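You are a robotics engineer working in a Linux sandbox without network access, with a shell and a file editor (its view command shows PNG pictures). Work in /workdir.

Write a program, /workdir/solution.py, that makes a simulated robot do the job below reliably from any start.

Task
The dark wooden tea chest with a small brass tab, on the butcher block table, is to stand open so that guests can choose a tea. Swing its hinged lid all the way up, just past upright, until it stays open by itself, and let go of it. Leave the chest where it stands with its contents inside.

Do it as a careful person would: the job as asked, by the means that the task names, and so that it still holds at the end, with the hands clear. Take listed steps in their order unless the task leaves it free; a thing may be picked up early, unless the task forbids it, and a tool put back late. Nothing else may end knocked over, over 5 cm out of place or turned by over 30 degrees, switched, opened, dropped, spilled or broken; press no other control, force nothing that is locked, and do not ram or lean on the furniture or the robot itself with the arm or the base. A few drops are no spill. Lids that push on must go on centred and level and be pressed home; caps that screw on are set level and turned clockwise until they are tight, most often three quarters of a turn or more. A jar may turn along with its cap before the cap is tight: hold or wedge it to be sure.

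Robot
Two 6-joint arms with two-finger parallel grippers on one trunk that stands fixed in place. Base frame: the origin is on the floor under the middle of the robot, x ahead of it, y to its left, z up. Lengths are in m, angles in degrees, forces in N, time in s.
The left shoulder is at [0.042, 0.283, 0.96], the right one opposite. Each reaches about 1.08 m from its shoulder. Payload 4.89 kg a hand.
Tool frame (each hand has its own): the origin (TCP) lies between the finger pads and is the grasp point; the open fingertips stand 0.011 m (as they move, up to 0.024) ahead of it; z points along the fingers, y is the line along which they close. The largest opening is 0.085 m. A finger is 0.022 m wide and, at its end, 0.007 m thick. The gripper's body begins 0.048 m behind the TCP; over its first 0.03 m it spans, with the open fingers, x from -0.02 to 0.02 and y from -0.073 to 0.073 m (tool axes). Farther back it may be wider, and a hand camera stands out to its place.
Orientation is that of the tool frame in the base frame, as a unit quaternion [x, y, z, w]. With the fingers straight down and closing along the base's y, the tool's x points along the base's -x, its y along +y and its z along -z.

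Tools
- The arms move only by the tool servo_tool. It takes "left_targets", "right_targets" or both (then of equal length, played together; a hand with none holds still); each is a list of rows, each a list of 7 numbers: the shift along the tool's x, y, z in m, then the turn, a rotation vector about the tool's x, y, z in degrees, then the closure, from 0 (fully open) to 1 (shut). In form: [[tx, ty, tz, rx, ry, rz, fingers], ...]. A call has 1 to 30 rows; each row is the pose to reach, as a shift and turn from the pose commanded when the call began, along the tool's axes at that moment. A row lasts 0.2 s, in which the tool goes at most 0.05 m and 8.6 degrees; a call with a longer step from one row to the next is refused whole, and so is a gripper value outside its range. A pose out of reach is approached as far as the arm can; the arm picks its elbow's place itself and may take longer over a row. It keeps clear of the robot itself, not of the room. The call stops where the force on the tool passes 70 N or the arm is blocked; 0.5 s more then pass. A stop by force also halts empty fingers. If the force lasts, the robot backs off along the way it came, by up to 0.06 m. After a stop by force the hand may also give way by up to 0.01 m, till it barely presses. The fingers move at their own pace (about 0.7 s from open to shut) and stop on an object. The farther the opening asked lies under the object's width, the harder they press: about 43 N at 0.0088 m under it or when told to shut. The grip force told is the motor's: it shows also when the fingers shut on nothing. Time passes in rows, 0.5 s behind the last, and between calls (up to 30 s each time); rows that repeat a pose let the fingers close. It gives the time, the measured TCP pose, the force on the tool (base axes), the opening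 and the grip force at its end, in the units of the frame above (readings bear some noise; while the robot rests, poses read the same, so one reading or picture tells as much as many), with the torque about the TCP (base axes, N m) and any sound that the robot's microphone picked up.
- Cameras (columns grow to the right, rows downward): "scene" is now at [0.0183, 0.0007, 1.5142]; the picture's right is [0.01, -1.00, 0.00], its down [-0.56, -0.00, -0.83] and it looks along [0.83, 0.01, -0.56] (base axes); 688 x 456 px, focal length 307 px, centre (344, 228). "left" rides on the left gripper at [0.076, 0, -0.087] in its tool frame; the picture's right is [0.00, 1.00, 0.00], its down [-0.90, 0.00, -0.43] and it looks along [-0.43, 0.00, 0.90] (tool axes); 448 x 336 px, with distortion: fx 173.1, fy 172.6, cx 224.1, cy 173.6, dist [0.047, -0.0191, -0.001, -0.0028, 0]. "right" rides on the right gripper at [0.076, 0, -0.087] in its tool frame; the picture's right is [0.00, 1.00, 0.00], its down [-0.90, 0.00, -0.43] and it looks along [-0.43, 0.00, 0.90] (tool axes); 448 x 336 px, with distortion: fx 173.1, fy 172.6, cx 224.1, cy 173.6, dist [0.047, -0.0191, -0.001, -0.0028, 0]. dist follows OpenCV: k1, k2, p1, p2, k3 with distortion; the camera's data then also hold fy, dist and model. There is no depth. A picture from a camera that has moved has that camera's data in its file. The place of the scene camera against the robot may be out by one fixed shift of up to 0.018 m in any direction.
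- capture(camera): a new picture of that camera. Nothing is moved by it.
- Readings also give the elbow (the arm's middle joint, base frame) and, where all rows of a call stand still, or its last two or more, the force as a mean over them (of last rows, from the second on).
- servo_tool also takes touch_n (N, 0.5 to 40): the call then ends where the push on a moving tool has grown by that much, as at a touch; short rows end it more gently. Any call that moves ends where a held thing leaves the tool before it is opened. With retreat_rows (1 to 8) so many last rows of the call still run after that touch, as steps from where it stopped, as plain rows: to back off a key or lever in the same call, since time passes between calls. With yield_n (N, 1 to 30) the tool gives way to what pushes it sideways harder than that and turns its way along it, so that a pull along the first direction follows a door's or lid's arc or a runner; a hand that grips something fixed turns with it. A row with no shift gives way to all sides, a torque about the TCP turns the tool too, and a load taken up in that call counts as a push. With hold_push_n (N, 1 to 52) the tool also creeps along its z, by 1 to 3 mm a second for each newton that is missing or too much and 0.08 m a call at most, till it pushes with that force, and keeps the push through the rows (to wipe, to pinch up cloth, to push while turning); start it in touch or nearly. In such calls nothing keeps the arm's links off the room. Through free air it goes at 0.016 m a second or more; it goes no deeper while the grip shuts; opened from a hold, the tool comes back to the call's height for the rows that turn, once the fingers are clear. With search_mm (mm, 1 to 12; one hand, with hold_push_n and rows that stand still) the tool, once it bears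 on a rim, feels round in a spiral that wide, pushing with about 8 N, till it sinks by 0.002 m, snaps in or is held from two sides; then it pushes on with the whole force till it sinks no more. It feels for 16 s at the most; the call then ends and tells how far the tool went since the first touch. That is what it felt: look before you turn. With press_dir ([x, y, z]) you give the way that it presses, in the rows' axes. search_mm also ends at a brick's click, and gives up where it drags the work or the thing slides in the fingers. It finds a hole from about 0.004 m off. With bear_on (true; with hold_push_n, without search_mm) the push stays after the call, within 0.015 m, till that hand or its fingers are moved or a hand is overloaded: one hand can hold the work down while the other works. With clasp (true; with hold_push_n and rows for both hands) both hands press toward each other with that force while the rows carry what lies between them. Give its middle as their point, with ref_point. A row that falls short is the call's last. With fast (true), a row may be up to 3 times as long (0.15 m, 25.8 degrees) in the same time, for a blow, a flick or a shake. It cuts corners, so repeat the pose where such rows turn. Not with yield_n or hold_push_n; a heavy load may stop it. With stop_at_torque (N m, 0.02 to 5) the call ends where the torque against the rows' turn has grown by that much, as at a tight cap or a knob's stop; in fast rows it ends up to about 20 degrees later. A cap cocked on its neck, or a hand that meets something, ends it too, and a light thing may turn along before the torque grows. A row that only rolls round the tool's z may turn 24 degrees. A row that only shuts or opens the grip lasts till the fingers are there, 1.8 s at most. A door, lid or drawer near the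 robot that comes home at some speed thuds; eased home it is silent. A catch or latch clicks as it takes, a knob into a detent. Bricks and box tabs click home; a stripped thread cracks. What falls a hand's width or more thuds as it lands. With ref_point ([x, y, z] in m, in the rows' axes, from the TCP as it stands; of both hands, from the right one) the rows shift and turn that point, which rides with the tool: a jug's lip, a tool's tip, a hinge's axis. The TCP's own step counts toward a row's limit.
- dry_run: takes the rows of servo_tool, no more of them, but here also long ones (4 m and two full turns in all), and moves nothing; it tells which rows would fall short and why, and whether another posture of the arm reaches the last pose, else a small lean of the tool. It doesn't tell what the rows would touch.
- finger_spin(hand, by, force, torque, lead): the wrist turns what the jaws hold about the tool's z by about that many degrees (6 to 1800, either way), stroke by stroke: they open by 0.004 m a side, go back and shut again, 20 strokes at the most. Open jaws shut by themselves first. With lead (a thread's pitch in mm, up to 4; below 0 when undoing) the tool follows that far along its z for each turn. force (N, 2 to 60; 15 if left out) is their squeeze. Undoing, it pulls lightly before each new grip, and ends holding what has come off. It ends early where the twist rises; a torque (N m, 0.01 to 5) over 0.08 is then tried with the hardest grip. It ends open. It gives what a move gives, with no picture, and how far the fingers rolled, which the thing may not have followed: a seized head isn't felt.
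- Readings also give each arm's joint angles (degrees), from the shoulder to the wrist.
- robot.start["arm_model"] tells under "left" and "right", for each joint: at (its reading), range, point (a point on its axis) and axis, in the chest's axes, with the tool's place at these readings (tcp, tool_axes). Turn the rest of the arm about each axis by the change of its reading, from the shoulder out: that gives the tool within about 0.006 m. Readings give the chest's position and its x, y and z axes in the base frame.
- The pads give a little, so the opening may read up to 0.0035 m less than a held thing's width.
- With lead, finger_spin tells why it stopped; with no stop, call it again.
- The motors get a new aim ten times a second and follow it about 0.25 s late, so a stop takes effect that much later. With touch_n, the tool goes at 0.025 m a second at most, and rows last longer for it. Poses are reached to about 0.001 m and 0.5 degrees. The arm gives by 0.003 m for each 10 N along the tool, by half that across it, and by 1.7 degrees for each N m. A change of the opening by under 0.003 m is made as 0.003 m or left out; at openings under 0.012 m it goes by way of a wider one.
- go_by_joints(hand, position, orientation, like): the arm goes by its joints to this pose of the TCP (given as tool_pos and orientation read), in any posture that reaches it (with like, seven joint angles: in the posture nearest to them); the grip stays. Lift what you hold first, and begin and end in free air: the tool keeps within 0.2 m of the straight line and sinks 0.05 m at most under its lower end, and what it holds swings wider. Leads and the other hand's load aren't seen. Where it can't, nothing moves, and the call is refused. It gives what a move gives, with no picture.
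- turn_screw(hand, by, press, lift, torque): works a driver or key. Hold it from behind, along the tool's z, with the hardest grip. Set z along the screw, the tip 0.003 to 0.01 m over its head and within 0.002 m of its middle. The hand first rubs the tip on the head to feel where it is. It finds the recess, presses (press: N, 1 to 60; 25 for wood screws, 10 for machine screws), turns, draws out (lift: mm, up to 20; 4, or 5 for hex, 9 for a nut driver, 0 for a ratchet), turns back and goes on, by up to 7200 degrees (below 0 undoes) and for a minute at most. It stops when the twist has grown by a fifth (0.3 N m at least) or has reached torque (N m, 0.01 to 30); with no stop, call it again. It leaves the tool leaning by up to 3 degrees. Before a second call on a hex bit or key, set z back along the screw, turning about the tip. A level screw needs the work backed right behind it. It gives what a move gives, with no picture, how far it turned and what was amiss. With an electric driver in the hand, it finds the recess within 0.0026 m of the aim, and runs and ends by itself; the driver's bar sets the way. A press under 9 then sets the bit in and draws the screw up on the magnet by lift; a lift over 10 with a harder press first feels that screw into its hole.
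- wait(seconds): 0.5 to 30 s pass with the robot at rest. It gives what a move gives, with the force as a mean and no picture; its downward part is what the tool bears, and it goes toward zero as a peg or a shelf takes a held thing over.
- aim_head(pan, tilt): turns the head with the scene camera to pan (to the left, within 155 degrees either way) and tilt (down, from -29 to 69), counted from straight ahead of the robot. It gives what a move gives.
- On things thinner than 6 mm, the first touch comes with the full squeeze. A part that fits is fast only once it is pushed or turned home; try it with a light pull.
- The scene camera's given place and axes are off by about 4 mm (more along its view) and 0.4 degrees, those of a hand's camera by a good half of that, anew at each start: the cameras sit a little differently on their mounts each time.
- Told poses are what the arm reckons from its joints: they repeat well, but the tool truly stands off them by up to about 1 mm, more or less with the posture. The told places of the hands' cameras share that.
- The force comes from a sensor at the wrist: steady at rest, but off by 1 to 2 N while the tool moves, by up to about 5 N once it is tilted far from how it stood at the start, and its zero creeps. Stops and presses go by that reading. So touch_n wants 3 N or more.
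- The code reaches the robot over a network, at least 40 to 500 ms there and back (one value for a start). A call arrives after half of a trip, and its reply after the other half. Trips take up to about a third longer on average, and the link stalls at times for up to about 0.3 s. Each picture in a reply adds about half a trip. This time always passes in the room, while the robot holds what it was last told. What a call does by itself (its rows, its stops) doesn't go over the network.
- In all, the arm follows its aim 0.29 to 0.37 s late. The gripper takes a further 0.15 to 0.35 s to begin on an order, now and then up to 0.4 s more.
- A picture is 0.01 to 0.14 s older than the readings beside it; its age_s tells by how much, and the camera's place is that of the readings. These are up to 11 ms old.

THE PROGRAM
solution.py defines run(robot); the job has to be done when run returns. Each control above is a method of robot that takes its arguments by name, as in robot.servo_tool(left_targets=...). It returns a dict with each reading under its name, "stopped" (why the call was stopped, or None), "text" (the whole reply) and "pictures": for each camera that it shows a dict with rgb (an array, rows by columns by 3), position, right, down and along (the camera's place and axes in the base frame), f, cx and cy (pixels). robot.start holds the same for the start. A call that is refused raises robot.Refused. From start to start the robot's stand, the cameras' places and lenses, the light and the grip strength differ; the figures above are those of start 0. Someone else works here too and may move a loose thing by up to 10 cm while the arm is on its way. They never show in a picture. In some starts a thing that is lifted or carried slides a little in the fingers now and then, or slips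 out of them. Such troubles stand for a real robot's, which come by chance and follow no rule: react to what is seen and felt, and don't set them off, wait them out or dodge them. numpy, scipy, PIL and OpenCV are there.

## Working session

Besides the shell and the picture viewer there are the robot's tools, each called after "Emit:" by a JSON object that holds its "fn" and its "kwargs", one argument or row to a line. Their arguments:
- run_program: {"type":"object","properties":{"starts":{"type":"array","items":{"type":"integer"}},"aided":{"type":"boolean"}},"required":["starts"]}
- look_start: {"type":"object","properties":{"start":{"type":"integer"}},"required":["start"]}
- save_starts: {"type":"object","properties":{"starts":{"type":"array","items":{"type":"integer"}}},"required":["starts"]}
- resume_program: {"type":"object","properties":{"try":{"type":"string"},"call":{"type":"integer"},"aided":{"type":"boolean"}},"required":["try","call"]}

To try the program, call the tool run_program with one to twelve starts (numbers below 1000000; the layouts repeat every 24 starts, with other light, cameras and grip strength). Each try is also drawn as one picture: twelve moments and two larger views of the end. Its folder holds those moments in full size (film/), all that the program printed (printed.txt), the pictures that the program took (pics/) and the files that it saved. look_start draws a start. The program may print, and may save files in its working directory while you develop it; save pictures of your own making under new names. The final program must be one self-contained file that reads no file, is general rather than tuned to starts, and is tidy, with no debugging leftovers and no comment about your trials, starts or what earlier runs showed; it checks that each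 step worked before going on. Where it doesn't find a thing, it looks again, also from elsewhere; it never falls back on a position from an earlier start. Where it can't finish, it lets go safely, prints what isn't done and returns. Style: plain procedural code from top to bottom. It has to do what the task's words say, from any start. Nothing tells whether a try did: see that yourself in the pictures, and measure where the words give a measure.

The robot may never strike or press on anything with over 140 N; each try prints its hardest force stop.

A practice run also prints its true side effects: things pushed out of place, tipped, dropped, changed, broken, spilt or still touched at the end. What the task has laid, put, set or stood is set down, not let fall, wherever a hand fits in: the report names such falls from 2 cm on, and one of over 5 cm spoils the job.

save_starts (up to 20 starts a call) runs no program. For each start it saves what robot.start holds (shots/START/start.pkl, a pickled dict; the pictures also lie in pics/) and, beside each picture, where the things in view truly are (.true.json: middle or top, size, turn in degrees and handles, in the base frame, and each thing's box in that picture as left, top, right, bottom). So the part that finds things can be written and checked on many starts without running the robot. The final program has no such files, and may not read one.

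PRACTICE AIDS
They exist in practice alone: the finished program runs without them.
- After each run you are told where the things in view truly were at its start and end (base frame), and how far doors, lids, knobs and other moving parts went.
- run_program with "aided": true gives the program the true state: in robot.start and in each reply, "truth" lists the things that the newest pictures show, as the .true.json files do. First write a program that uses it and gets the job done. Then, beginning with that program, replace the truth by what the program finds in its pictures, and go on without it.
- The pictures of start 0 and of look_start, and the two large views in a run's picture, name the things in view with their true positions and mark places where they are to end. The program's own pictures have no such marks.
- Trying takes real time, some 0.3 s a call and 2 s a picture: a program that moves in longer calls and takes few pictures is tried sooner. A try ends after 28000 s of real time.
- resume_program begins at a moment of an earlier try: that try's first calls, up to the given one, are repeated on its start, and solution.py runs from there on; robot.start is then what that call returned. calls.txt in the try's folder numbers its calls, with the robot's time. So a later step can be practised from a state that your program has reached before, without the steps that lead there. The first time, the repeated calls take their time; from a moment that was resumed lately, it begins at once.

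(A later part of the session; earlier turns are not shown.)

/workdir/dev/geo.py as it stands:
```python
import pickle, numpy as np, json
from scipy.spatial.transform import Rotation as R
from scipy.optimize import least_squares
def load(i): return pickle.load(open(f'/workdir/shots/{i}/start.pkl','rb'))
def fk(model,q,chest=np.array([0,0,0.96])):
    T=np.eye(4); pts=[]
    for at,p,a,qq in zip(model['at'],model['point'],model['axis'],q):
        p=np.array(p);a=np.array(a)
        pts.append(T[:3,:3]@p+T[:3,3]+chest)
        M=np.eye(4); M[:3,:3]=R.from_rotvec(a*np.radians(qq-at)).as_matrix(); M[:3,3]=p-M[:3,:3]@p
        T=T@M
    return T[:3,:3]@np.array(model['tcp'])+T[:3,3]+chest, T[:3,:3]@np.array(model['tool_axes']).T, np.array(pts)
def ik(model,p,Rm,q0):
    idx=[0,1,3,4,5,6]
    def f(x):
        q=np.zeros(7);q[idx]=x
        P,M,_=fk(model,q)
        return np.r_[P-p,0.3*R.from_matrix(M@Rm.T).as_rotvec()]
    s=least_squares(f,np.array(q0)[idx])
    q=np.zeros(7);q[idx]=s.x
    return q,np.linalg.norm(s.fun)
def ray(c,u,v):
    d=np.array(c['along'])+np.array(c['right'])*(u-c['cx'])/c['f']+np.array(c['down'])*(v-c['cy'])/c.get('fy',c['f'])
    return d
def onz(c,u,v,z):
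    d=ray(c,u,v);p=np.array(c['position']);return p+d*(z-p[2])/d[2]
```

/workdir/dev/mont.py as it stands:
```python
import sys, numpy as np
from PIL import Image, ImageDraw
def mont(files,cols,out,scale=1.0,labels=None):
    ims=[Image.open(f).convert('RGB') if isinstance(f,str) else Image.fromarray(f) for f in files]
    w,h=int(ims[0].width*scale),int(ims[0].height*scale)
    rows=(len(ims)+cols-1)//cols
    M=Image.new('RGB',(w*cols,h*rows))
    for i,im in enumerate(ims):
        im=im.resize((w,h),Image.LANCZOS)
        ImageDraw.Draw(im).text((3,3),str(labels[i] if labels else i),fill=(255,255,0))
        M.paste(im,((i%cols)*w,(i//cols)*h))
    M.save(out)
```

View /workdir/dev/m1.png

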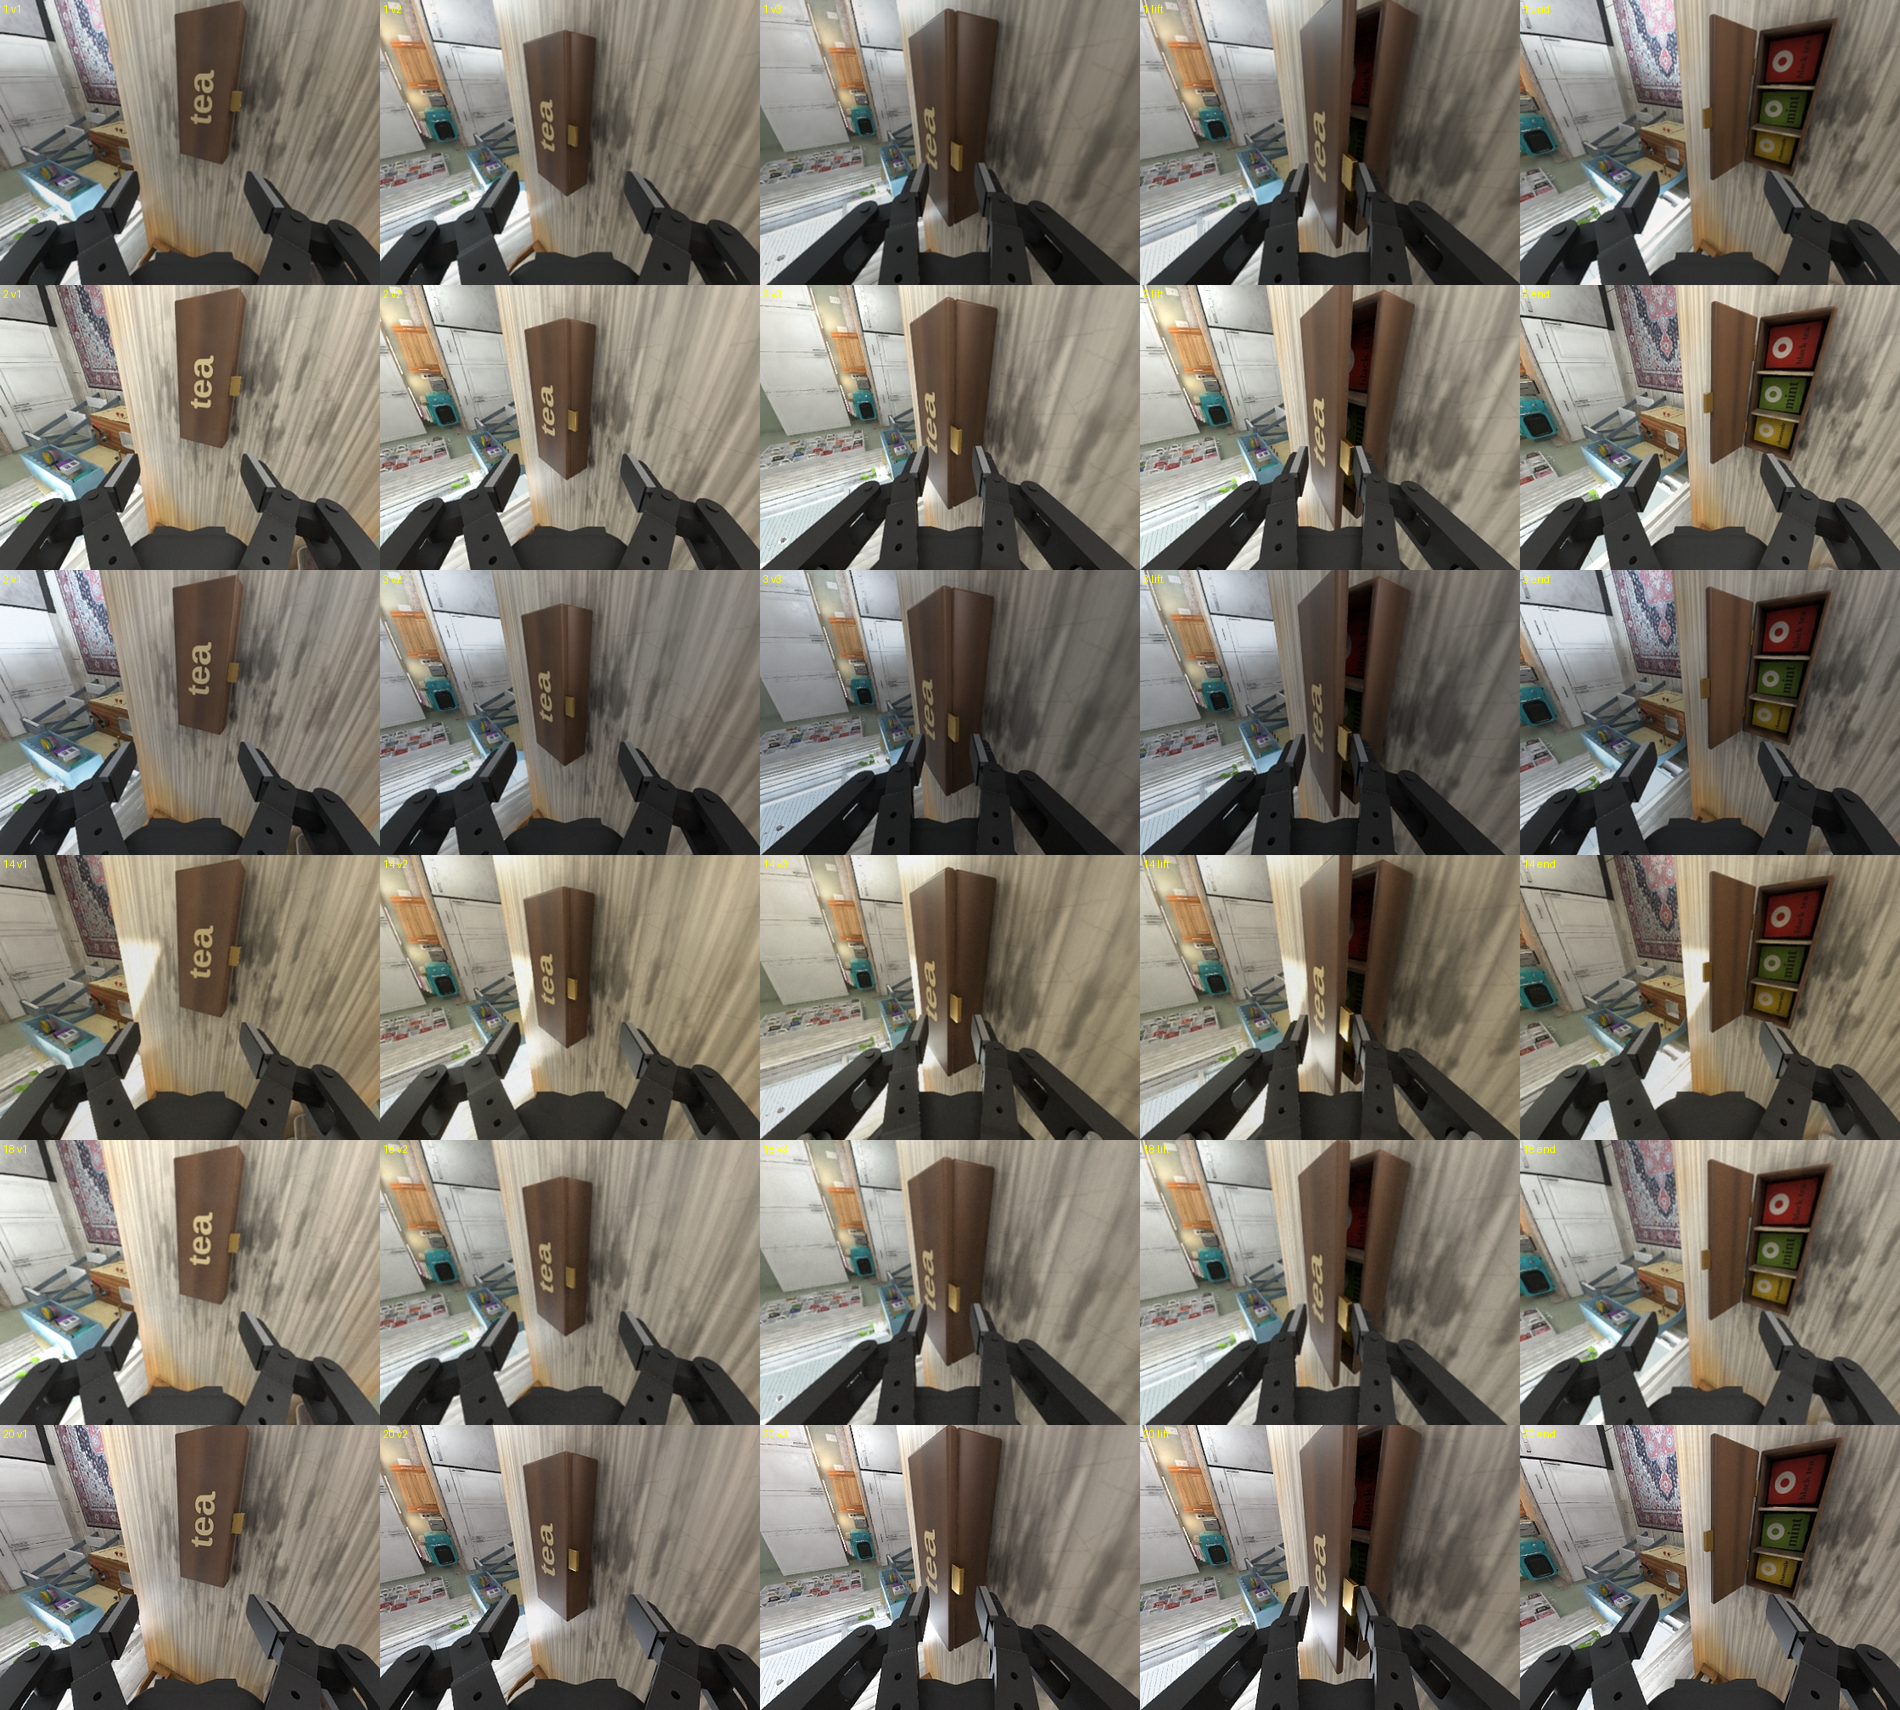

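```bash
cd /workdir; cp solution.py dev/aided_v1.py; cat > dev/vis.py <<'E'
import cv2
import numpy as np
from scipy.ndimage import map_coordinates
from scipy.optimize import least_squares
from scipy.spatial.transform import Rotation

UP = np.array([0.0, 0.0, 1.0])
BODY = np.array([[0.001, -0.120, -0.045], [0.101, 0.120, 0.0]])
LID = np.array([[0.0, -0.121, 0.0], [0.102, 0.121, 0.010]])
TAB_MIDDLE = np.array([0.110, 0.0, 0.005])


def part_axes(chest, part):
    """Axes (as columns) of the body (part 0) or the lid (part 1)."""
    yaw, angle = np.radians(chest[..., 3]), np.radians(chest[..., 4]) * part
    cy, sy, ca, sa = np.cos(yaw), np.sin(yaw), np.cos(angle), np.sin(angle)
    rows = [cy * ca, -sy, -cy * sa, sy * ca, cy, -sy * sa, sa, 0 * sa, ca]
    return np.stack(rows, -1).reshape(np.shape(yaw) + (3, 3))


def place(chest, part, points):
    return chest[..., :3] + np.einsum("...ij,...j->...i", part_axes(chest, part), points)


def make_view(picture, tool=None, opening=0.085):
    rgb = cv2.GaussianBlur(picture["rgb"].astype(np.float32), (0, 0), 0.7) + 6.0
    red, green, blue = rgb[..., 0], rgb[..., 1], rgb[..., 2]
    view = {
        "eye": np.array(picture["position"], float),
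        "axes": np.column_stack([picture["right"], picture["down"], picture["along"]]),
        "focal": np.array([picture["f"], picture.get("fy", picture["f"])]),
        "centre": np.array([picture["cx"], picture["cy"]]) - 0.5,
        "dist": np.array(picture.get("dist", np.zeros(5)), float),
        "pale": 2.0 * np.log(green) - np.log(red),
        "tone": green - 0.4 * red,
        "bright": (red + green + blue) / 3,
        "yellow": green - blue,
        "free": np.ones(green.shape, np.float32),
        "rgb": picture["rgb"],
    }
    if tool is not None:
        position, axes = tool
        tips = [[0.011, -opening / 2, 0.024], [0.011, opening / 2, 0.024], [0.02, 0.0, -0.04]]
        left, right, palm = project(view, position + np.array(tips) @ axes.T).astype(int)
        view["free"][left[1] - 6:, :left[0] + 6] = 0
        view["free"][right[1] - 6:, right[0] - 6:] = 0
        view["free"][palm[1] - 12:] = 0
    return view


def project(view, points, mount=np.zeros(6)):
    local = (points - view["eye"]) @ view["axes"] - mount[:3]
    local = local @ Rotation.from_rotvec(mount[3:], degrees=True).as_matrix()
    x, y = np.clip(np.moveaxis(local[..., :2], -1, 0) / np.maximum(local[..., 2], 1e-3), -1.8, 1.8)
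    k1, k2, p1, p2, k3 = view["dist"]
    r2 = x * x + y * y
    radial = 1 + r2 * (k1 + r2 * (k2 + r2 * k3))
    u = x * radial + 2 * p1 * x * y + p2 * (r2 + 2 * x * x)
    v = y * radial + 2 * p2 * x * y + p1 * (r2 + 2 * y * y)
    return np.stack([u, v], -1) * view["focal"] + view["centre"]


def sample(view, layer, pixels):
    return map_coordinates(view[layer], [pixels[..., 1], pixels[..., 0]], order=1,
                           mode="constant" if layer == "free" else "nearest")


def edge_points(box, spacing):
    """Points along the twelve edges of a box, and the normals of the two faces that meet there."""
    found = []
    for k in range(3):
        i, j = (k + 1) % 3, (k + 2) % 3
        count = int(round((box[1, k] - box[0, k]) / spacing))
        for along in box[0, k] + (np.arange(count) + 0.5) * (box[1, k] - box[0, k]) / max(count, 1):
            for si in (0, 1):
                for sj in (0, 1):
                    entry = np.zeros((3, 3))
                    entry[0, [k, i, j]] = along, box[si, i], box[sj, j]
                    entry[1, i], entry[2, j] = 2 * si - 1, 2 * sj - 1
                    found.append(entry)
    return np.moveaxis(np.array(found), 1, 0)


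def outline(view, chests, part, spacing, gap):
    """The stretches of a part's contour that stand against the background, for many chests at once."""
    box, other = (BODY, LID) if part == 0 else (LID, BODY)
    points, face_a, face_b = edge_points(box, spacing)
    axes, other_axes = part_axes(chests, part), part_axes(chests, 1 - part)
    eyes = np.einsum("nji,nj->ni", axes, view["eye"] - chests[:, :3])
    sees_a = eyes @ face_a.T > (points * face_a).sum(1)
    sees_b = eyes @ face_b.T > (points * face_b).sum(1)
    n, m = np.nonzero(sees_a != sees_b)
    outward = np.cross(np.cross(face_a, face_b)[m], eyes[n] - points[m])
    outward *= (np.sign((outward * (face_a + face_b)[m]).sum(1)) / np.linalg.norm(outward, axis=1))[:, None]
    world = chests[n, :3] + np.einsum("nij,nj->ni", axes[n], points[m])
    outward = np.einsum("nij,nj->ni", axes[n], outward)
    eye = np.einsum("nji,nj->ni", other_axes[n], view["eye"] - chests[n, :3])
    ray = np.einsum("nji,nj->ni", other_axes[n], world + gap * outward - view["eye"]) + 1e-12
    ends = (other[:, None] - eye) / ray
    clear = ends.min(0).max(1) > ends.max(0).min(1)
    return n[clear], points[m][clear], world[clear], outward[clear]


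def contrast(view, chests, gap, spacing=0.025, parts=(0, 1)):
    """How much darker and redder the picture is just inside each chest's outline than outside: up to 1."""
    total, seen, count = np.zeros((3, len(chests)))
    for part in parts:
        n, _, world, outward = outline(view, chests, part, spacing, gap)
        inner, outer = project(view, world - gap * outward), project(view, world + gap * outward)
        free = sample(view, "free", inner) * sample(view, "free", outer)
        step = np.tanh((sample(view, "pale", outer) - sample(view, "pale", inner)) / 0.4)
        total += np.bincount(n, free * step, len(chests))
        seen += np.bincount(n, free, len(chests))
        count += np.bincount(n, minlength=len(chests))
    return total / np.maximum(seen, 0.6 * count + 1e-6)


def find_edges(view, chest, mount, reach):
    """For points on the model's outline: the nearby dark-to-light edge in the picture."""
    offsets = np.arange(-reach - 1.5, reach + 1.6, 0.5)
    found = []
    for part in (0, 1):
        _, local, world, outward = outline(view, chest[None], part, 0.005, 0.004)
        pixels = project(view, world, mount)
        normal = project(view, world + 0.001 * outward, mount) - pixels
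        normal /= np.linalg.norm(normal, axis=1, keepdims=True) + 1e-9
        line = pixels[:, None] + offsets[:, None] * normal[:, None]
        tone = sample(view, "tone", line)
        rise = tone[:, 4:] - tone[:, :-4]
        level = sample(view, "bright", line)[:, 2:-2]
        best = 1 + np.argmax((rise / np.sqrt(level))[:, 1:-1], axis=1)
        rows = np.arange(len(best))
        before, peak, after = (rise[rows, best + k] for k in (-1, 0, 1))
        shift = np.clip(0.5 * (after - before) / np.maximum(2 * peak - before - after, 1e-6), -2, 2)
        offset = offsets[best + 2] + 0.5 * shift
        weight = np.clip(peak / level[rows, best] / 0.12, 0, 1) * (sample(view, "free", line).min(1) > 0.99)
        found.append((part, local, pixels + offset[:, None] * normal, normal, weight))
    return found


def fit(views, chest, spread, reaches, mount_spread=np.full(6, 1e-6)):
    """Pulls the chest's outline onto the edges in all views."""
    start = np.r_[chest, np.zeros(6)]
    spread = np.r_[spread, mount_spread]
    change = np.zeros(11)

    def misses(change):
        now = start + change * spread
        rows = [weight * ((project(view, place(now[:5], part, local), now[5:]) - edge) * normal).sum(1)
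                for view, part, local, edge, normal, weight in edges]
        miss = np.concatenate(rows) / softness
        return np.r_[np.sign(miss) * np.sqrt(np.log1p(miss ** 2)) * 0.5, change]

    for reach in reaches:
        now = start + change * spread
        edges = [(view, *entry) for view in views for entry in find_edges(view, now[:5], now[5:], reach)]
        softness = max(0.6, reach / 4)
        change = least_squares(misses, change, method="lm", max_nfev=80).x
    now = start + change * spread
    return now[:5], now[5:]


def brass(view, chest):
    """How much yellower the picture is at the tab than along the lid's edge on either side of it."""
    spots = np.array([[dx, y + dy, 0.0] for y in (0.0, -0.045, 0.045) for dx in (-0.003, 0.003) for dy in (-0.008, 0.0, 0.008)])
    pixels = project(view, place(chest, 1, TAB_MIDDLE + spots)).reshape(3, -1, 2)
    yellow = sample(view, "yellow", pixels).mean(1)
    return (yellow[0] - yellow[1:].max()) / sample(view, "bright", pixels).mean()


def turned_round(chest):
    return np.r_[place(chest, 0, [LID[1, 0], 0.0, 0.0]), (chest[3] + 360) % 360 - 180, chest[4]]


def search(view, low, high, verbose=False):
    """The shut chest whose lid lies within the given bounds, or None."""
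    steps = [np.arange(a, b + 1e-6, step) for a, b, step in zip(low, high, (0.015, 0.015, 0.04))]
    spots = np.stack(np.meshgrid(*steps), -1).reshape(-1, 3)
    turns = np.radians(np.arange(0, 360, 30))
    ring = np.column_stack([np.cos(turns), np.sin(turns), 0 * turns])
    inner = project(view, spots[:, None] + 0.035 * ring)
    outer = project(view, spots[:, None] + 0.16 * ring - 0.03 * UP)
    darkness = np.tanh((sample(view, "pale", outer) - np.median(sample(view, "pale", inner), axis=1)[:, None]) / 0.5).mean(1)
    darkness[sample(view, "free", inner).mean(1) < 0.5] = -1
    spots = spots[np.argsort(-darkness)[:600]]
    chests = np.array([[*spot, yaw, 0.0] for spot in spots for yaw in range(0, 180, 10)])
    chests[:, :3] = place(chests, 0, np.array([-LID[1, 0] / 2, 0.0, 0.0]))
    scores = contrast(view, chests, 0.012)
    best, best_score = None, 0.0
    for _ in range(5):
        seed = chests[np.argmax(scores)]
        s0 = scores.max()
        scores[np.linalg.norm(project(view, chests[:, :3]) - project(view, seed[:3]), axis=1) < 0.04 * view["focal"][0] / np.linalg.norm(seed[:3] - view["eye"])] = -1
        scale = view["focal"][0] / np.linalg.norm(seed[:3] - view["eye"])
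        chest, _ = fit([view], seed, [0.05, 0.05, (high[2] - low[2]) / 2 + 0.005, 20, 1e-6], [round(0.02 * scale), round(0.01 * scale), 3, 2])
        chest = max(chest, turned_round(chest), key=lambda c: brass(view, c))
        c = contrast(view, chest[None], max(0.003, 1.5 / scale), 0.008)[0]
        b = brass(view, chest)
        if verbose: print('   ', seed.round(3), round(s0, 2), chest.round(3), round(c, 2), round(b, 2))
        score = c + min(b, 0.3)
        if score > best_score:
            best, best_score = (chest, c, b), score
    return best
E
cat > dev/t_scene.py <<'E'
import sys,json,time; sys.path.insert(0,'/workdir/dev')
from vis import *
from geo import load
np.set_printoptions(precision=3,suppress=True,linewidth=150)
for i in map(int,sys.argv[1:]):
    d=load(i); t=[t for t in json.load(open(f'/workdir/shots/{i}/pics/000_scene.true.json'))['things'] if t['name']=='tea chest lid'][0]
    t0=time.time()
    v=make_view(d['pictures']['scene'])
    c,s,b=search(v,(0.3,-0.6,0.72),(1.2,0.6,1.12),len(sys.argv)<5)
    print(i,((c[:3]-t['pivot'])*1000).round(1),round(c[3]-135,1),round(s,2),round(b,2),round(time.time()-t0,1))
E
python3 dev/t_scene.py 0 20; python3 dev/t_scene.py $(seq 0 23)
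```

```text
    [  0.896   0.451   0.72  120.      0.   ] 0.73 [  0.944   0.488   0.652 123.377   0.   ] 0.65 -0.0
    [  0.791   0.391   0.76  120.      0.   ] 0.73 [  0.771   0.497   0.727 -56.578  -0.   ] 0.62 0.0
    [  0.693   0.321   0.8   130.      0.   ] 0.72 [  0.718   0.444   0.687 -44.871   0.   ] 0.57 -0.03
    [ 0.969 -0.045  0.72   0.     0.   ] 0.68 [ 0.979 -0.043  0.71  -6.661 -0.   ] 0.46 -0.02
    [  0.468   0.171   1.    130.      0.   ] 0.66 [  0.459   0.17    0.982 123.323  -0.   ] 0.46 -0.01
0 [ 116.3  538.2 -302.1] -11.6 0.65 -0.0 2.0
    [  0.618   0.336   0.8   130.      0.   ] 0.77 [  0.594   0.441   0.748 -54.182   0.   ] 0.62 0.01
    [  0.783   0.456   0.72  130.      0.   ] 0.75 [  0.849   0.498   0.626 126.03    0.   ] 0.66 -0.03
    [  0.603   0.321   0.76  130.      0.   ] 0.72 [  0.513   0.383   0.79  -54.25    0.   ] 0.55 0.03
    [  0.663   0.366   0.8   130.      0.   ] 0.71 [  0.691   0.51    0.675 -54.162   0.   ] 0.61 0.01
    [ 1.047 -0.189  0.96  50.     0.   ] 0.63 [ 0.99  -0.2    0.989 44.047  0.   ] 0.35 -0.02
20 [  56.5  513.5 -328.1] -9.0 0.66 -0.03 1.8
0 [ 116.3  538.2 -302.1] -11.6 0.65 -0.0 1.9
1 [19.  -2.5 -5.6] 0.1 0.92 0.42 1.4
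2 [ 16.4   3.7 -11. ] 0.6 0.92 0.44 1.5
3 [ 25.9   4.3 -15.2] 0.1 0.96 0.3 1.6
4 [17.7  2.6 -1. ] 0.1 0.93 0.4 1.5
5 [11.6 -0.5 -1.5] 0.0 0.93 0.42 1.4
6 [3.1 4.8 7.2] -0.3 0.94 0.44 1.7
7 [ 24.9 -11.    5.6] -0.3 0.96 0.34 1.9
8 [25.1  1.6 -9.6] 0.4 0.93 0.31 1.7
9 [ -84.2  528.5 -243.5] -189.9 0.69 0.01 1.7
10 [-167.7  327.5 -209.3] -7.4 0.63 -0.02 2.0
11 [11.7 -1.9 -0.5] -0.3 0.92 0.42 1.7
12 [ -20.2  545.9 -265.4] -191.1 0.68 -0.02 1.9
13 [ 17.8 -15.   -9. ] 0.1 0.92 0.41 1.5
14 [  -9.7  581.3 -324.3] -189.4 0.66 -0.0 1.5
15 [11.   6.1 -5.6] -0.3 0.93 0.4 1.8
16 [-119.5  492.  -236.7] -189.5 0.64 0.01 2.3
17 [16.1 -4.2 -3.3] 0.1 0.95 0.4 1.4
18 [21.2  8.1 -4.2] 0.3 0.93 0.4 1.9
19 [10.8  2.9  1.6] -0.2 0.93 0.45 1.5
20 [  56.5  513.5 -328.1] -9.0 0.66 -0.03 1.7
21 [-136.5  452.6 -333.5] -181.2 0.63 0.0 2.1
22 [  36.8  474.5 -308.9] -8.9 0.66 -0.01 2.0
23 [14.7 -2.4 -3. ] -0.1 0.89 0.47 1.5
```

```bash
cd /workdir; cat > dev/t_pre.py <<'E'
import sys,json,time; sys.path.insert(0,'/workdir/dev')
from vis import *
from geo import load
from scipy.ndimage import maximum_filter
np.set_printoptions(precision=3,suppress=True,linewidth=150)
ims=[]
for i in range(24):
    d=load(i); t=[t for t in json.load(open(f'/workdir/shots/{i}/pics/000_scene.true.json'))['things'] if t['name']=='tea chest lid'][0]
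    view=make_view(d['pictures']['scene'])
    low,high=(0.3,-0.6,0.72),(1.2,0.6,1.12)
    steps = [np.arange(a, b + 1e-6, step) for a, b, step in zip(low, high, (0.015, 0.015, 0.04))]
    grid=np.stack(np.meshgrid(*steps), -1)
    spots = grid.reshape(-1, 3)
    turns = np.radians(np.arange(0, 360, 30))
    ring = np.column_stack([np.cos(turns), np.sin(turns), 0 * turns])
    inner = project(view, spots[:, None] + 0.04 * ring-0.01*UP)
    outer = project(view, spots[:, None] + 0.16 * ring - 0.03 * UP)
    I=sample(view, "pale", inner);O=sample(view, "pale", outer)
    out=[]
    for dk in [np.tanh((O - np.median(I, axis=1)[:, None]) / 0.5).mean(1),np.tanh((O - np.percentile(I,75, axis=1)[:, None]) / 0.3).mean(1), np.tanh((O - np.percentile(I,60, axis=1)[:, None]) / 0.2).mean(1)]:
        dk[sample(view, "free", inner).mean(1) < 0.5] = -1
        near=np.linalg.norm((spots-np.array(t['centre'])-[0.012,0,0])/[1,1,1.5],axis=1)<0.025
        b=dk[near].max()
        D=dk.reshape(grid.shape[:3]); pk=(D==maximum_filter(D,(7,7,1)))
        out.append((round(b,2),(dk>b).sum(),(pk&(D>b)).sum()))
    print(i,[tuple(map(float,o)) for o in out])
    if i in (0,10,14,20): ims.append(np.dstack([np.clip((view['pale']-2.5)*80,0,255)]*3).astype(np.uint8))
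from mont import mont
mont(ims,2,'/workdir/dev/m1.png')
E
python3 dev/t_pre.py
```

```text
0 [(0.6200000047683716, 3734.0, 178.0), (0.6000000238418579, 2005.0, 131.0), (0.800000011920929, 1631.0, 133.0)]
1 [(0.8100000023841858, 453.0, 79.0), (0.8399999737739563, 154.0, 25.0), (0.9399999976158142, 225.0, 63.0)]
2 [(0.8299999833106995, 593.0, 76.0), (0.8999999761581421, 168.0, 35.0), (0.9900000095367432, 163.0, 32.0)]
3 [(0.9300000071525574, 132.0, 23.0), (0.9900000095367432, 46.0, 10.0), (1.0, 54.0, 10.0)]
4 [(0.8100000023841858, 990.0, 119.0), (0.8700000047683716, 247.0, 49.0), (0.9300000071525574, 588.0, 101.0)]
5 [(0.8299999833106995, 471.0, 80.0), (0.9399999976158142, 46.0, 14.0), (0.9800000190734863, 101.0, 26.0)]
6 [(0.8399999737739563, 512.0, 88.0), (0.9200000166893005, 99.0, 21.0), (0.9900000095367432, 122.0, 30.0)]
7 [(0.8700000047683716, 281.0, 72.0), (0.8899999856948853, 134.0, 38.0), (0.8999999761581421, 506.0, 120.0)]
8 [(0.8899999856948853, 249.0, 41.0), (0.949999988079071, 130.0, 16.0), (1.0, 130.0, 17.0)]
9 [(0.41999998688697815, 8454.0, 262.0), (0.4000000059604645, 4402.0, 222.0), (0.5600000023841858, 5484.0, 255.0)]
10 [(0.6700000166893005, 1830.0, 164.0), (0.6600000262260437, 805.0, 111.0), (0.8899999856948853, 390.0, 83.0)]
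11 [(0.8899999856948853, 186.0, 49.0), (0.949999988079071, 71.0, 20.0), (1.0, 56.0, 14.0)]
12 [(0.8399999737739563, 588.0, 88.0), (0.550000011920929, 2404.0, 173.0), (0.6899999976158142, 3103.0, 215.0)]
13 [(0.8799999952316284, 147.0, 51.0), (0.8399999737739563, 199.0, 33.0), (0.9700000286102295, 123.0, 35.0)]
14 [(0.5799999833106995, 5024.0, 220.0), (0.6200000047683716, 1717.0, 148.0), (0.7799999713897705, 2010.0, 186.0)]
15 [(0.8600000143051147, 435.0, 81.0), (0.949999988079071, 56.0, 22.0), (0.9900000095367432, 113.0, 36.0)]
16 [(0.5400000214576721, 5190.0, 227.0), (0.5299999713897705, 2286.0, 169.0), (0.699999988079071, 2653.0, 193.0)]
17 [(0.8600000143051147, 420.0, 79.0), (0.9399999976158142, 111.0, 19.0), (0.9900000095367432, 160.0, 31.0)]
18 [(0.8100000023841858, 712.0, 98.0), (0.8999999761581421, 87.0, 27.0), (0.9800000190734863, 149.0, 45.0)]
19 [(0.8500000238418579, 474.0, 88.0), (0.9100000262260437, 205.0, 27.0), (0.9700000286102295, 342.0, 62.0)]
20 [(0.6899999976158142, 2271.0, 171.0), (0.800000011920929, 321.0, 51.0), (0.9200000166893005, 423.0, 70.0)]
21 [(0.8999999761581421, 104.0, 42.0), (0.8700000047683716, 144.0, 30.0), (0.9399999976158142, 259.0, 63.0)]
22 [(0.8399999737739563, 360.0, 53.0), (0.8199999928474426, 244.0, 37.0), (0.9399999976158142, 258.0, 44.0)]
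23 [(0.8399999737739563, 346.0, 64.0), (0.9300000071525574, 65.0, 13.0), (0.9800000190734863, 132.0, 34.0)]
```

View /workdir/dev/m1.png

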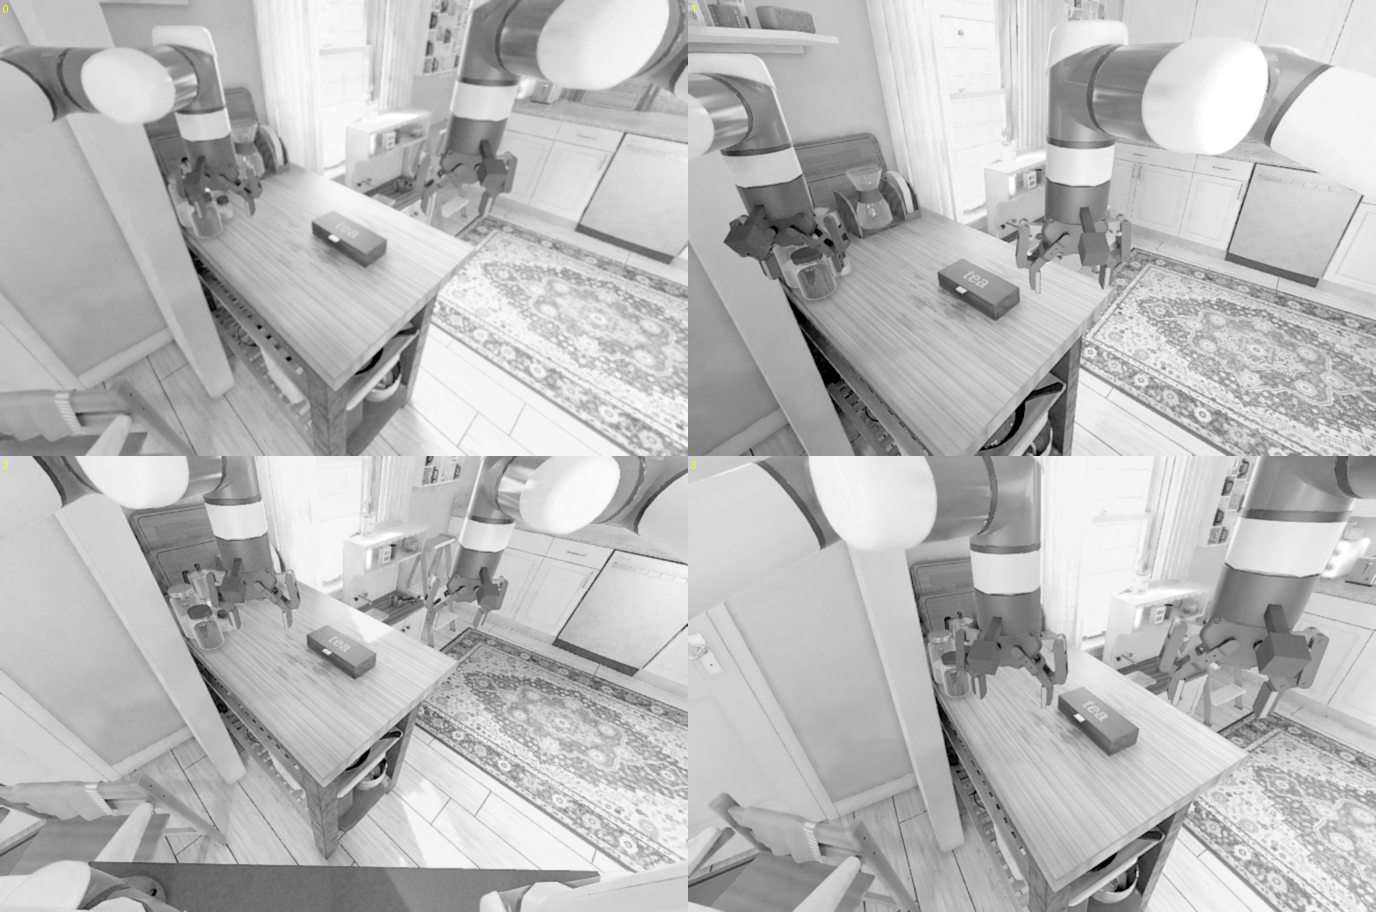

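```bash
cd /workdir; python3 - <<'E'
s=open('dev/vis.py').read()
i=s.index('def search(')
s=s[:i]+'''def likely_chests(view, middle, radius, heights):
    """Tries every place and turn of a shut chest around middle; gives the best few that differ."""
    cell, half = 0.01, (5, 12)
    ticks = np.arange(-radius - 0.14, radius + 0.14, cell)
    grid = np.stack(np.meshgrid(ticks, ticks, [0.0], indexing="ij"), -1)[:, :, 0]
    found = []
    for height in heights:
        for yaw in np.arange(0.0, 180.0, 7.5):
            frame = np.array([middle[0], middle[1], height, yaw, 0.0])
            axes = part_axes(frame, 0)
            eye = (view["eye"] - frame[:3]) @ axes
            spots = frame[:3] + grid @ axes.T
            pixels = [project(view, spots + level * UP) for level in (LID[1, 2], BODY[0, 2])]
            pale = np.array([sample(view, "pale", p) for p in pixels])
            free = np.array([sample(view, "free", p) for p in pixels])
            score = 0.0
            for k in (0, 1):
                step = np.tanh((np.roll(pale, -1, k + 1) - np.roll(pale, 1, k + 1)) / 0.3)
                step *= np.roll(free, -1, k + 1) * np.roll(free, 1, k + 1)
                top, foot = uniform_filter1d(step, 2 * half[1 - k] - 1, axis=2 - k)
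                for sign in (-1, 1):
                    side = sign * np.where(sign * (eye[k] - grid[..., k]) > 0, foot, top)
                    score = score + np.roll(side, -sign * half[k], k) / 4
            peaks = (score == maximum_filter(score, 9)) & (score > 0.3) & (np.hypot(grid[..., 0], grid[..., 1]) < radius)
            found += [(value, spot, yaw) for value, spot in zip(score[peaks], spots[peaks])]
    chosen = []
    for value, spot, yaw in sorted(found, key=lambda entry: -entry[0]):
        sight = (spot - view["eye"]) / np.linalg.norm(spot - view["eye"])
        if len(chosen) < 5 and all(np.linalg.norm(np.cross(other - spot, sight)) > 0.04 for other, _, _ in chosen):
            chosen.append((spot, yaw, value))
    chests = [np.r_[spot, yaw, 0.0] for spot, yaw, _ in chosen]
    return [np.r_[place(chest, 0, [-LID[1, 0] / 2, 0.0, 0.0]), chest[3:]] for chest in chests], [c[2] for c in chosen]


def search(view, middle, radius, heights, verbose=False):
    best, best_score = None, 0.0
    for seed, s0 in zip(*likely_chests(view, middle, radius, heights)):
        scale = view["focal"][0] / np.linalg.norm(seed[:3] - view["eye"])
        chest, _ = fit([view], seed, [0.03, 0.03, 0.02, 10, 1e-6], [round(0.015 * scale), 3, 2])
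        chest = max(chest, turned_round(chest), key=lambda c: brass(view, c))
        c = contrast(view, chest[None], max(0.003, 1.5 / scale), 0.008)[0]
        b = brass(view, chest)
        if verbose: print('   ', seed.round(3), round(s0, 2), chest.round(3), round(c, 2), round(b, 2))
        score = c + min(b, 0.3)
        if score > best_score:
            best, best_score = (chest, c, b, s0), score
    return best
'''
s=s.replace('import map_coordinates','import map_coordinates, maximum_filter, uniform_filter1d')
open('dev/vis.py','w').write(s)
t=open('dev/t_scene.py').read().replace("c,s,b=search(v,(0.3,-0.6,0.72),(1.2,0.6,1.12),len(sys.argv)<5)","c,s,b,s0=search(v,(0.7,0),0.5,np.arange(0.72,1.13,0.05),len(sys.argv)<5)").replace("round(s,2)","round(s0,2),round(s,2)")
open('dev/t_scene.py','w').write(t)
E
python3 dev/t_scene.py 0 9 20; python3 dev/t_scene.py $(seq 0 23)
```

```text
    [  0.828  -0.043   0.97  135.      0.   ] 0.93 [  0.856  -0.042   0.951 134.945   0.   ] 0.88 0.19
    [ 0.969 -0.05   0.72   0.     0.   ] 0.69 [ 0.977 -0.043  0.711 -5.99   0.   ] 0.47 -0.02
    [ 0.796 -0.456  1.02  37.5    0.   ] 0.68 [   0.875   -0.388    1.018 -135.867   -0.   ] 0.45 -0.01
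    [  0.6     0.262   0.87  127.5     0.   ] 0.65 [  0.544   0.348   0.857 -56.977  -0.   ] 0.57 0.02
    [ 0.578 -0.231  0.72  60.     0.   ] 0.64 [   0.612   -0.139    0.737 -113.298   -0.   ] 0.41 -0.0
0 [27.9  7.8 -3.4] -0.1 0.93 0.88 0.19 1.9
    [  0.821  -0.05    0.97  135.      0.   ] 0.91 [  0.84   -0.045   0.958 134.607   0.   ] 0.89 0.2
    [ 0.899 -0.04   0.77   0.     0.   ] 0.7 [ 0.902 -0.031  0.773 -2.819  0.   ] 0.51 -0.01
    [  0.568   0.238   0.87  127.5     0.   ] 0.66 [  0.525   0.326   0.849 -54.895  -0.   ] 0.59 0.03
    [  1.123   0.207   1.12  112.5     0.   ] 0.65 [  1.156   0.22    1.104 111.924  -0.   ] 0.71 -0.01
    [  0.892  -0.163   1.12  135.      0.   ] 0.63 [  0.88   -0.15    1.128 134.77    0.   ] 0.48 0.07
9 [11.7  5.2  4.1] -0.4 0.91 0.89 0.2 2.2
    [  0.771  -0.015   0.97  135.      0.   ] 0.94 [  0.795  -0.007   0.952 135.129   0.   ] 0.91 0.45
    [  1.21   -0.029   0.97  135.      0.   ] 0.69 [  1.2    -0.038   0.973 135.171   0.   ] 0.46 0.04
    [ 0.889 -0.01   0.72   0.     0.   ] 0.67 [ 0.897 -0.006  0.712 -6.717 -0.   ] 0.4 -0.02
    [ 0.424 -0.206  0.87  45.     0.   ] 0.65 [   0.49    -0.143    0.875 -134.955    0.   ] 0.37 -0.02
    [ 0.685 -0.397  1.07  45.     0.   ] 0.63 [   0.757   -0.316    1.075 -134.326   -0.   ] 0.4 -0.03
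20 [ 2.   7.8 -1.5] 0.1 0.94 0.91 0.45 2.0
0 [27.9  7.8 -3.4] -0.1 0.93 0.88 0.19 2.1
1 [18.  -2.5 -4.9] 0.1 0.97 0.92 0.42 1.8
2 [ 15.6   3.6 -10.3] 0.6 0.97 0.93 0.44 1.9
3 [ 24.5   4.5 -14.1] 0.2 0.97 0.96 0.3 1.4
4 [17.6  2.6 -0.9] 0.2 0.98 0.94 0.4 1.5
5 [11.3 -0.5 -1.3] -0.0 0.96 0.93 0.42 1.9
6 [3.  4.9 7.3] -0.3 0.98 0.94 0.44 2.1
7 [ 24.6 -11.    5.8] -0.3 0.99 0.96 0.34 1.9
8 [24.   1.7 -8.7] 0.4 0.98 0.93 0.31 2.1
9 [11.7  5.2  4.1] -0.4 0.91 0.89 0.2 2.1
10 [16.   4.9 -1.7] -0.1 0.96 0.92 0.5 1.9
11 [11.4 -2.  -0.3] -0.3 0.98 0.93 0.42 1.8
12 [ 16.9 -17.4  -3.8] -0.3 0.94 0.92 0.5 1.8
13 [ 17.6 -15.1  -8.8] 0.1 0.97 0.94 0.41 1.8
14 [ 6.2 -0.1 -9.5] -0.3 0.91 0.89 0.5 1.9
15 [10.4  6.1 -5.2] -0.4 0.97 0.93 0.4 1.5
16 [ 10.9 -11.1 -11.2] 0.4 0.91 0.9 0.49 1.5
17 [15.7 -4.2 -3. ] 0.1 0.97 0.95 0.4 1.5
18 [21.1  8.1 -4.1] 0.3 0.97 0.94 0.4 1.7
19 [10.5  2.9  1.8] -0.2 0.97 0.93 0.45 1.7
20 [ 2.   7.8 -1.5] 0.1 0.94 0.91 0.45 1.5
21 [20.8 -7.3  2.6] -0.4 0.97 0.91 0.57 2.0
22 [17.7 -4.7 -1.1] 0.2 0.95 0.92 0.4 2.1
23 [14.4 -2.3 -2.7] -0.1 0.95 0.9 0.47 2.0
```

```bash
cd /workdir; cat > dev/t_hand.py <<'E'
import sys,json,time,pickle,glob; sys.path.insert(0,'/workdir/dev')
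import vis
from vis import *
from mont import mont
np.set_printoptions(precision=3,suppress=True,linewidth=170)
CAM=np.array([0.076,0,-0.087])
def hview(p,g):
    A=np.column_stack([p['right'],p['down'],p['along']])
    C=np.array([[0,1,0],[-0.9023,0,-0.4311],[-0.4311,0,0.9023]]).T
    Q=A@C.T
    return make_view(p,(p['position']-Q@CAM,Q),g)
def draw(v,c,mount=np.zeros(6),k=2):
    im=cv2.resize(v['rgb'],None,fx=k,fy=k,interpolation=cv2.INTER_CUBIC)
    im=(im*(0.6+0.4*cv2.resize(v['free'],None,fx=k,fy=k))[...,None]).astype(np.uint8)
    for part,local,e,nn,w in find_edges(v,c,mount,2):
        for q,ww in zip(e,w):
            if ww>0.1: cv2.circle(im,tuple(((q+.5)*k-.5).round().astype(int)),1,(255,0,0),-1)
        for q in project(v,place(c,part,local),mount): cv2.circle(im,tuple(((q+.5)*k-.5).round().astype(int)),0,(0,255,0),-1)
    T=np.array([[x,y,0.006] for x in (0.102,0.118) for y in (-.015,.015)])
    for q in project(v,place(c,1,T),mount): cv2.circle(im,tuple(((q+.5)*k-.5).round().astype(int)),1,(0,255,255),-1)
    return im
def data(f):
    log=dict(pickle.load(open(f,'rb')))
    t=[t for t in log['v1']['truth'] if t['name']=='tea chest lid'][0]
    truth=np.r_[t['pivot'],135,0]
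    V={k:hview(log[k]['pictures']['left'],g) for k,g in dict(v1=.085,v2=.085,v3=.04,lift=.04,deep=.04,top=.031,end=.085).items()}
    return log,truth,V
def err(c,truth): return (part_axes(truth,0).T@(c[:3]-truth[:3])*1000).round(1),round(c[3]-truth[3],1)
if __name__=='__main__':
  ims=[]
  for f in sorted(glob.glob('/workdir/runs/005_*/log.pkl')):
    log,truth,V=data(f)
    p=log['v1']['pictures']['left']; print(f,p['f'],p['cx'],p['cy'],p['dist'])
    sp=[.01,.01,.01,3,1e-6]
    for ks in (['v1'],['v2'],['v3'],['v1','v2','v3']):
        c,m=fit([V[k] for k in ks],truth,sp,[6,3,2]); print('  ',ks,err(c,truth),[round(contrast(V[k],c[None],0.003,0.008)[0],2) for k in ks],[round(brass(V[k],c),2) for k in ks])
    for ks in (['v1','v2'],['v1','v2','v3']):
        t0=time.time()
        c,m=fit([V[k] for k in ks],truth,sp,[6,3,2],np.array([.0015,.0015,.0025,.2,.2,.2])); print('   mount',err(c,truth),(m[:3]*1000).round(1),m[3:].round(2),round(time.time()-t0,2))
    if len(ims)<4: ims+=[draw(V[k],c,m) for k in ['v1','v3']]
  mont(ims,2,'/workdir/dev/m1.png')
E
python3 dev/t_hand.py
```

```text
/workdir/runs/005_start1/log.pkl 173.1 224.1 173.6 [ 0.047 -0.019 -0.001 -0.003  0.   ]
   ['v1'] (array([-1.9,  0.7, -4.4]), np.float64(-0.1)) [np.float64(0.72)] [np.float32(0.46)]
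   ['v2'] (array([-2.8, -0.6, -2.5]), np.float64(0.4)) [np.float64(0.92)] [np.float32(0.42)]
   ['v3'] (array([-2.8, -0.7, -2.8]), np.float64(0.6)) [np.float64(0.92)] [np.float32(0.48)]
   ['v1', 'v2', 'v3'] (array([-3. , -0.3, -2.8]), np.float64(0.4)) [np.float64(0.74), np.float64(0.92), np.float64(0.92)] [np.float32(0.44), np.float32(0.42), np.float32(0.48)]
   mount (array([ 0.8,  1.1, -0. ]), np.float64(-0.0)) [ 0.5  0.8 -4.4] [-0.04 -0.01 -0.01] 0.16
   mount (array([-0.8,  0.2, -1.2]), np.float64(0.3)) [-0.3  0.5 -2.6] [-0.06  0.07 -0.09] 0.54
/workdir/runs/005_start14/log.pkl 173.1 224.1 173.6 [ 0.047 -0.019 -0.001 -0.003  0.   ]
   ['v1'] (array([ -5.6,   1.7, -10.8]), np.float64(-0.3)) [np.float64(0.67)] [np.float32(0.51)]
   ['v2'] (array([-8.6,  1. , -7.3]), np.float64(0.1)) [np.float64(0.91)] [np.float32(0.52)]
   ['v3'] (array([-8.1, -0.3, -5.8]), np.float64(0.8)) [np.float64(0.93)] [np.float32(0.56)]
   ['v1', 'v2', 'v3'] (array([-8.1,  0.8, -6.8]), np.float64(0.2)) [np.float64(0.57), np.float64(0.91), np.float64(0.92)] [np.float32(0.43), np.float32(0.52), np.float32(0.55)]
   mount (array([-4.4,  2.7, -5.3]), np.float64(0.1)) [ 0.9  0.9 -5. ] [ 0.03  0.1  -0.1 ] 0.23
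   mount (array([-2.7,  2.9, -4.2]), np.float64(0.3)) [ 1.3  1.2 -6.8] [ 0.03  0.07 -0.1 ] 0.29
/workdir/runs/005_start18/log.pkl 173.1 224.1 173.6 [ 0.047 -0.019 -0.001 -0.003  0.   ]
   ['v1'] (array([-2.6, -5.8, -6.9]), np.float64(0.1)) [np.float64(0.77)] [np.float32(0.46)]
   ['v2'] (array([-5.2, -6.1, -4. ]), np.float64(0.4)) [np.float64(0.93)] [np.float32(0.41)]
   ['v3'] (array([-5.6, -0.7, -3.1]), np.float64(0.0)) [np.float64(0.69)] [np.float32(0.4)]
   ['v1', 'v2', 'v3'] (array([-4.7, -6.1, -3.3]), np.float64(0.4)) [np.float64(0.67), np.float64(0.93), np.float64(0.92)] [np.float32(0.4), np.float32(0.41), np.float32(0.46)]
   mount (array([-1.1, -4.6, -1.8]), np.float64(0.6)) [ 0.7  0.7 -5. ] [ 0.04  0.06 -0.12] 0.27
   mount (array([-0.4, -4.2, -1.8]), np.float64(0.5)) [ 1.1  0.8 -5.4] [ 0.08  0.08 -0.09] 0.33
/workdir/runs/005_start2/log.pkl 173.1 224.1 173.6 [ 0.047 -0.019 -0.001 -0.003  0.   ]
   ['v1'] (array([-1.4, -2.4, -8.5]), np.float64(-0.0)) [np.float64(0.78)] [np.float32(0.46)]
   ['v2'] (array([-4.9, -3.4, -6.9]), np.float64(0.4)) [np.float64(0.94)] [np.float32(0.43)]
   ['v3'] (array([-6.2, -3.3, -5.6]), np.float64(0.4)) [np.float64(0.95)] [np.float32(0.46)]
   ['v1', 'v2', 'v3'] (array([-3.9, -3.2, -6. ]), np.float64(0.3)) [np.float64(0.68), np.float64(0.94), np.float64(0.94)] [np.float32(0.39), np.float32(0.43), np.float32(0.44)]
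   mount (array([-1. , -2.2, -3.1]), np.float64(0.4)) [ 0.   0.8 -5. ] [-0.08 -0.09 -0.06] 0.27
   mount (array([-0. , -1.9, -0.9]), np.float64(0.4)) [-0.2  1.2 -7.3] [-0.15 -0.18 -0.11] 0.26
/workdir/runs/005_start20/log.pkl 173.1 224.1 173.6 [ 0.047 -0.019 -0.001 -0.003  0.   ]
   ['v1'] (array([ 0.4,  1.2, -8.5]), np.float64(-0.2)) [np.float64(0.69)] [np.float32(0.44)]
   ['v2'] (array([ 3.1,  4.6, -1.6]), np.float64(0.1)) [np.float64(0.91)] [np.float32(0.47)]
   ['v3'] (array([ 4. ,  3.9, -1.6]), np.float64(0.3)) [np.float64(0.86)] [np.float32(0.49)]
   ['v1', 'v2', 'v3'] (array([ 3.4,  4.8, -1.7]), np.float64(0.1)) [np.float64(0.74), np.float64(0.91), np.float64(0.85)] [np.float32(0.49), np.float32(0.47), np.float32(0.49)]
   mount (array([5.6, 5.4, 0.5]), np.float64(-0.1)) [ 0.2  0.7 -3.3] [-0.06 -0.01 -0.01] 0.25
   mount (array([ 4.8,  4.6, -2.1]), np.float64(0.3)) [ 0.2  0.3 -0.9] [-0.01  0.22 -0.07] 0.49
/workdir/runs/005_start3/log.pkl 173.1 224.1 173.6 [ 0.047 -0.019 -0.001 -0.003  0.   ]
   ['v1'] (array([-4.6, -4.3, -5.9]), np.float64(0.0)) [np.float64(0.73)] [np.float32(0.42)]
   ['v2'] (array([-6. , -5.1, -2.4]), np.float64(0.4)) [np.float64(0.93)] [np.float32(0.35)]
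   ['v3'] (array([-6. , -4.7, -1.5]), np.float64(0.4)) [np.float64(0.89)] [np.float32(0.42)]
   ['v1', 'v2', 'v3'] (array([-5.9, -4.7, -1.9]), np.float64(0.4)) [np.float64(0.65), np.float64(0.93), np.float64(0.89)] [np.float32(0.37), np.float32(0.35), np.float32(0.43)]
   mount (array([-2.4, -3.7, -1.6]), np.float64(0.6)) [ 1.1  0.6 -4.1] [ 0.03  0.14 -0.05] 0.24
   mount (array([-1. , -2.8, -1.1]), np.float64(0.5)) [ 1.6  0.8 -5.3] [ 0.11  0.14 -0.05] 0.39
```

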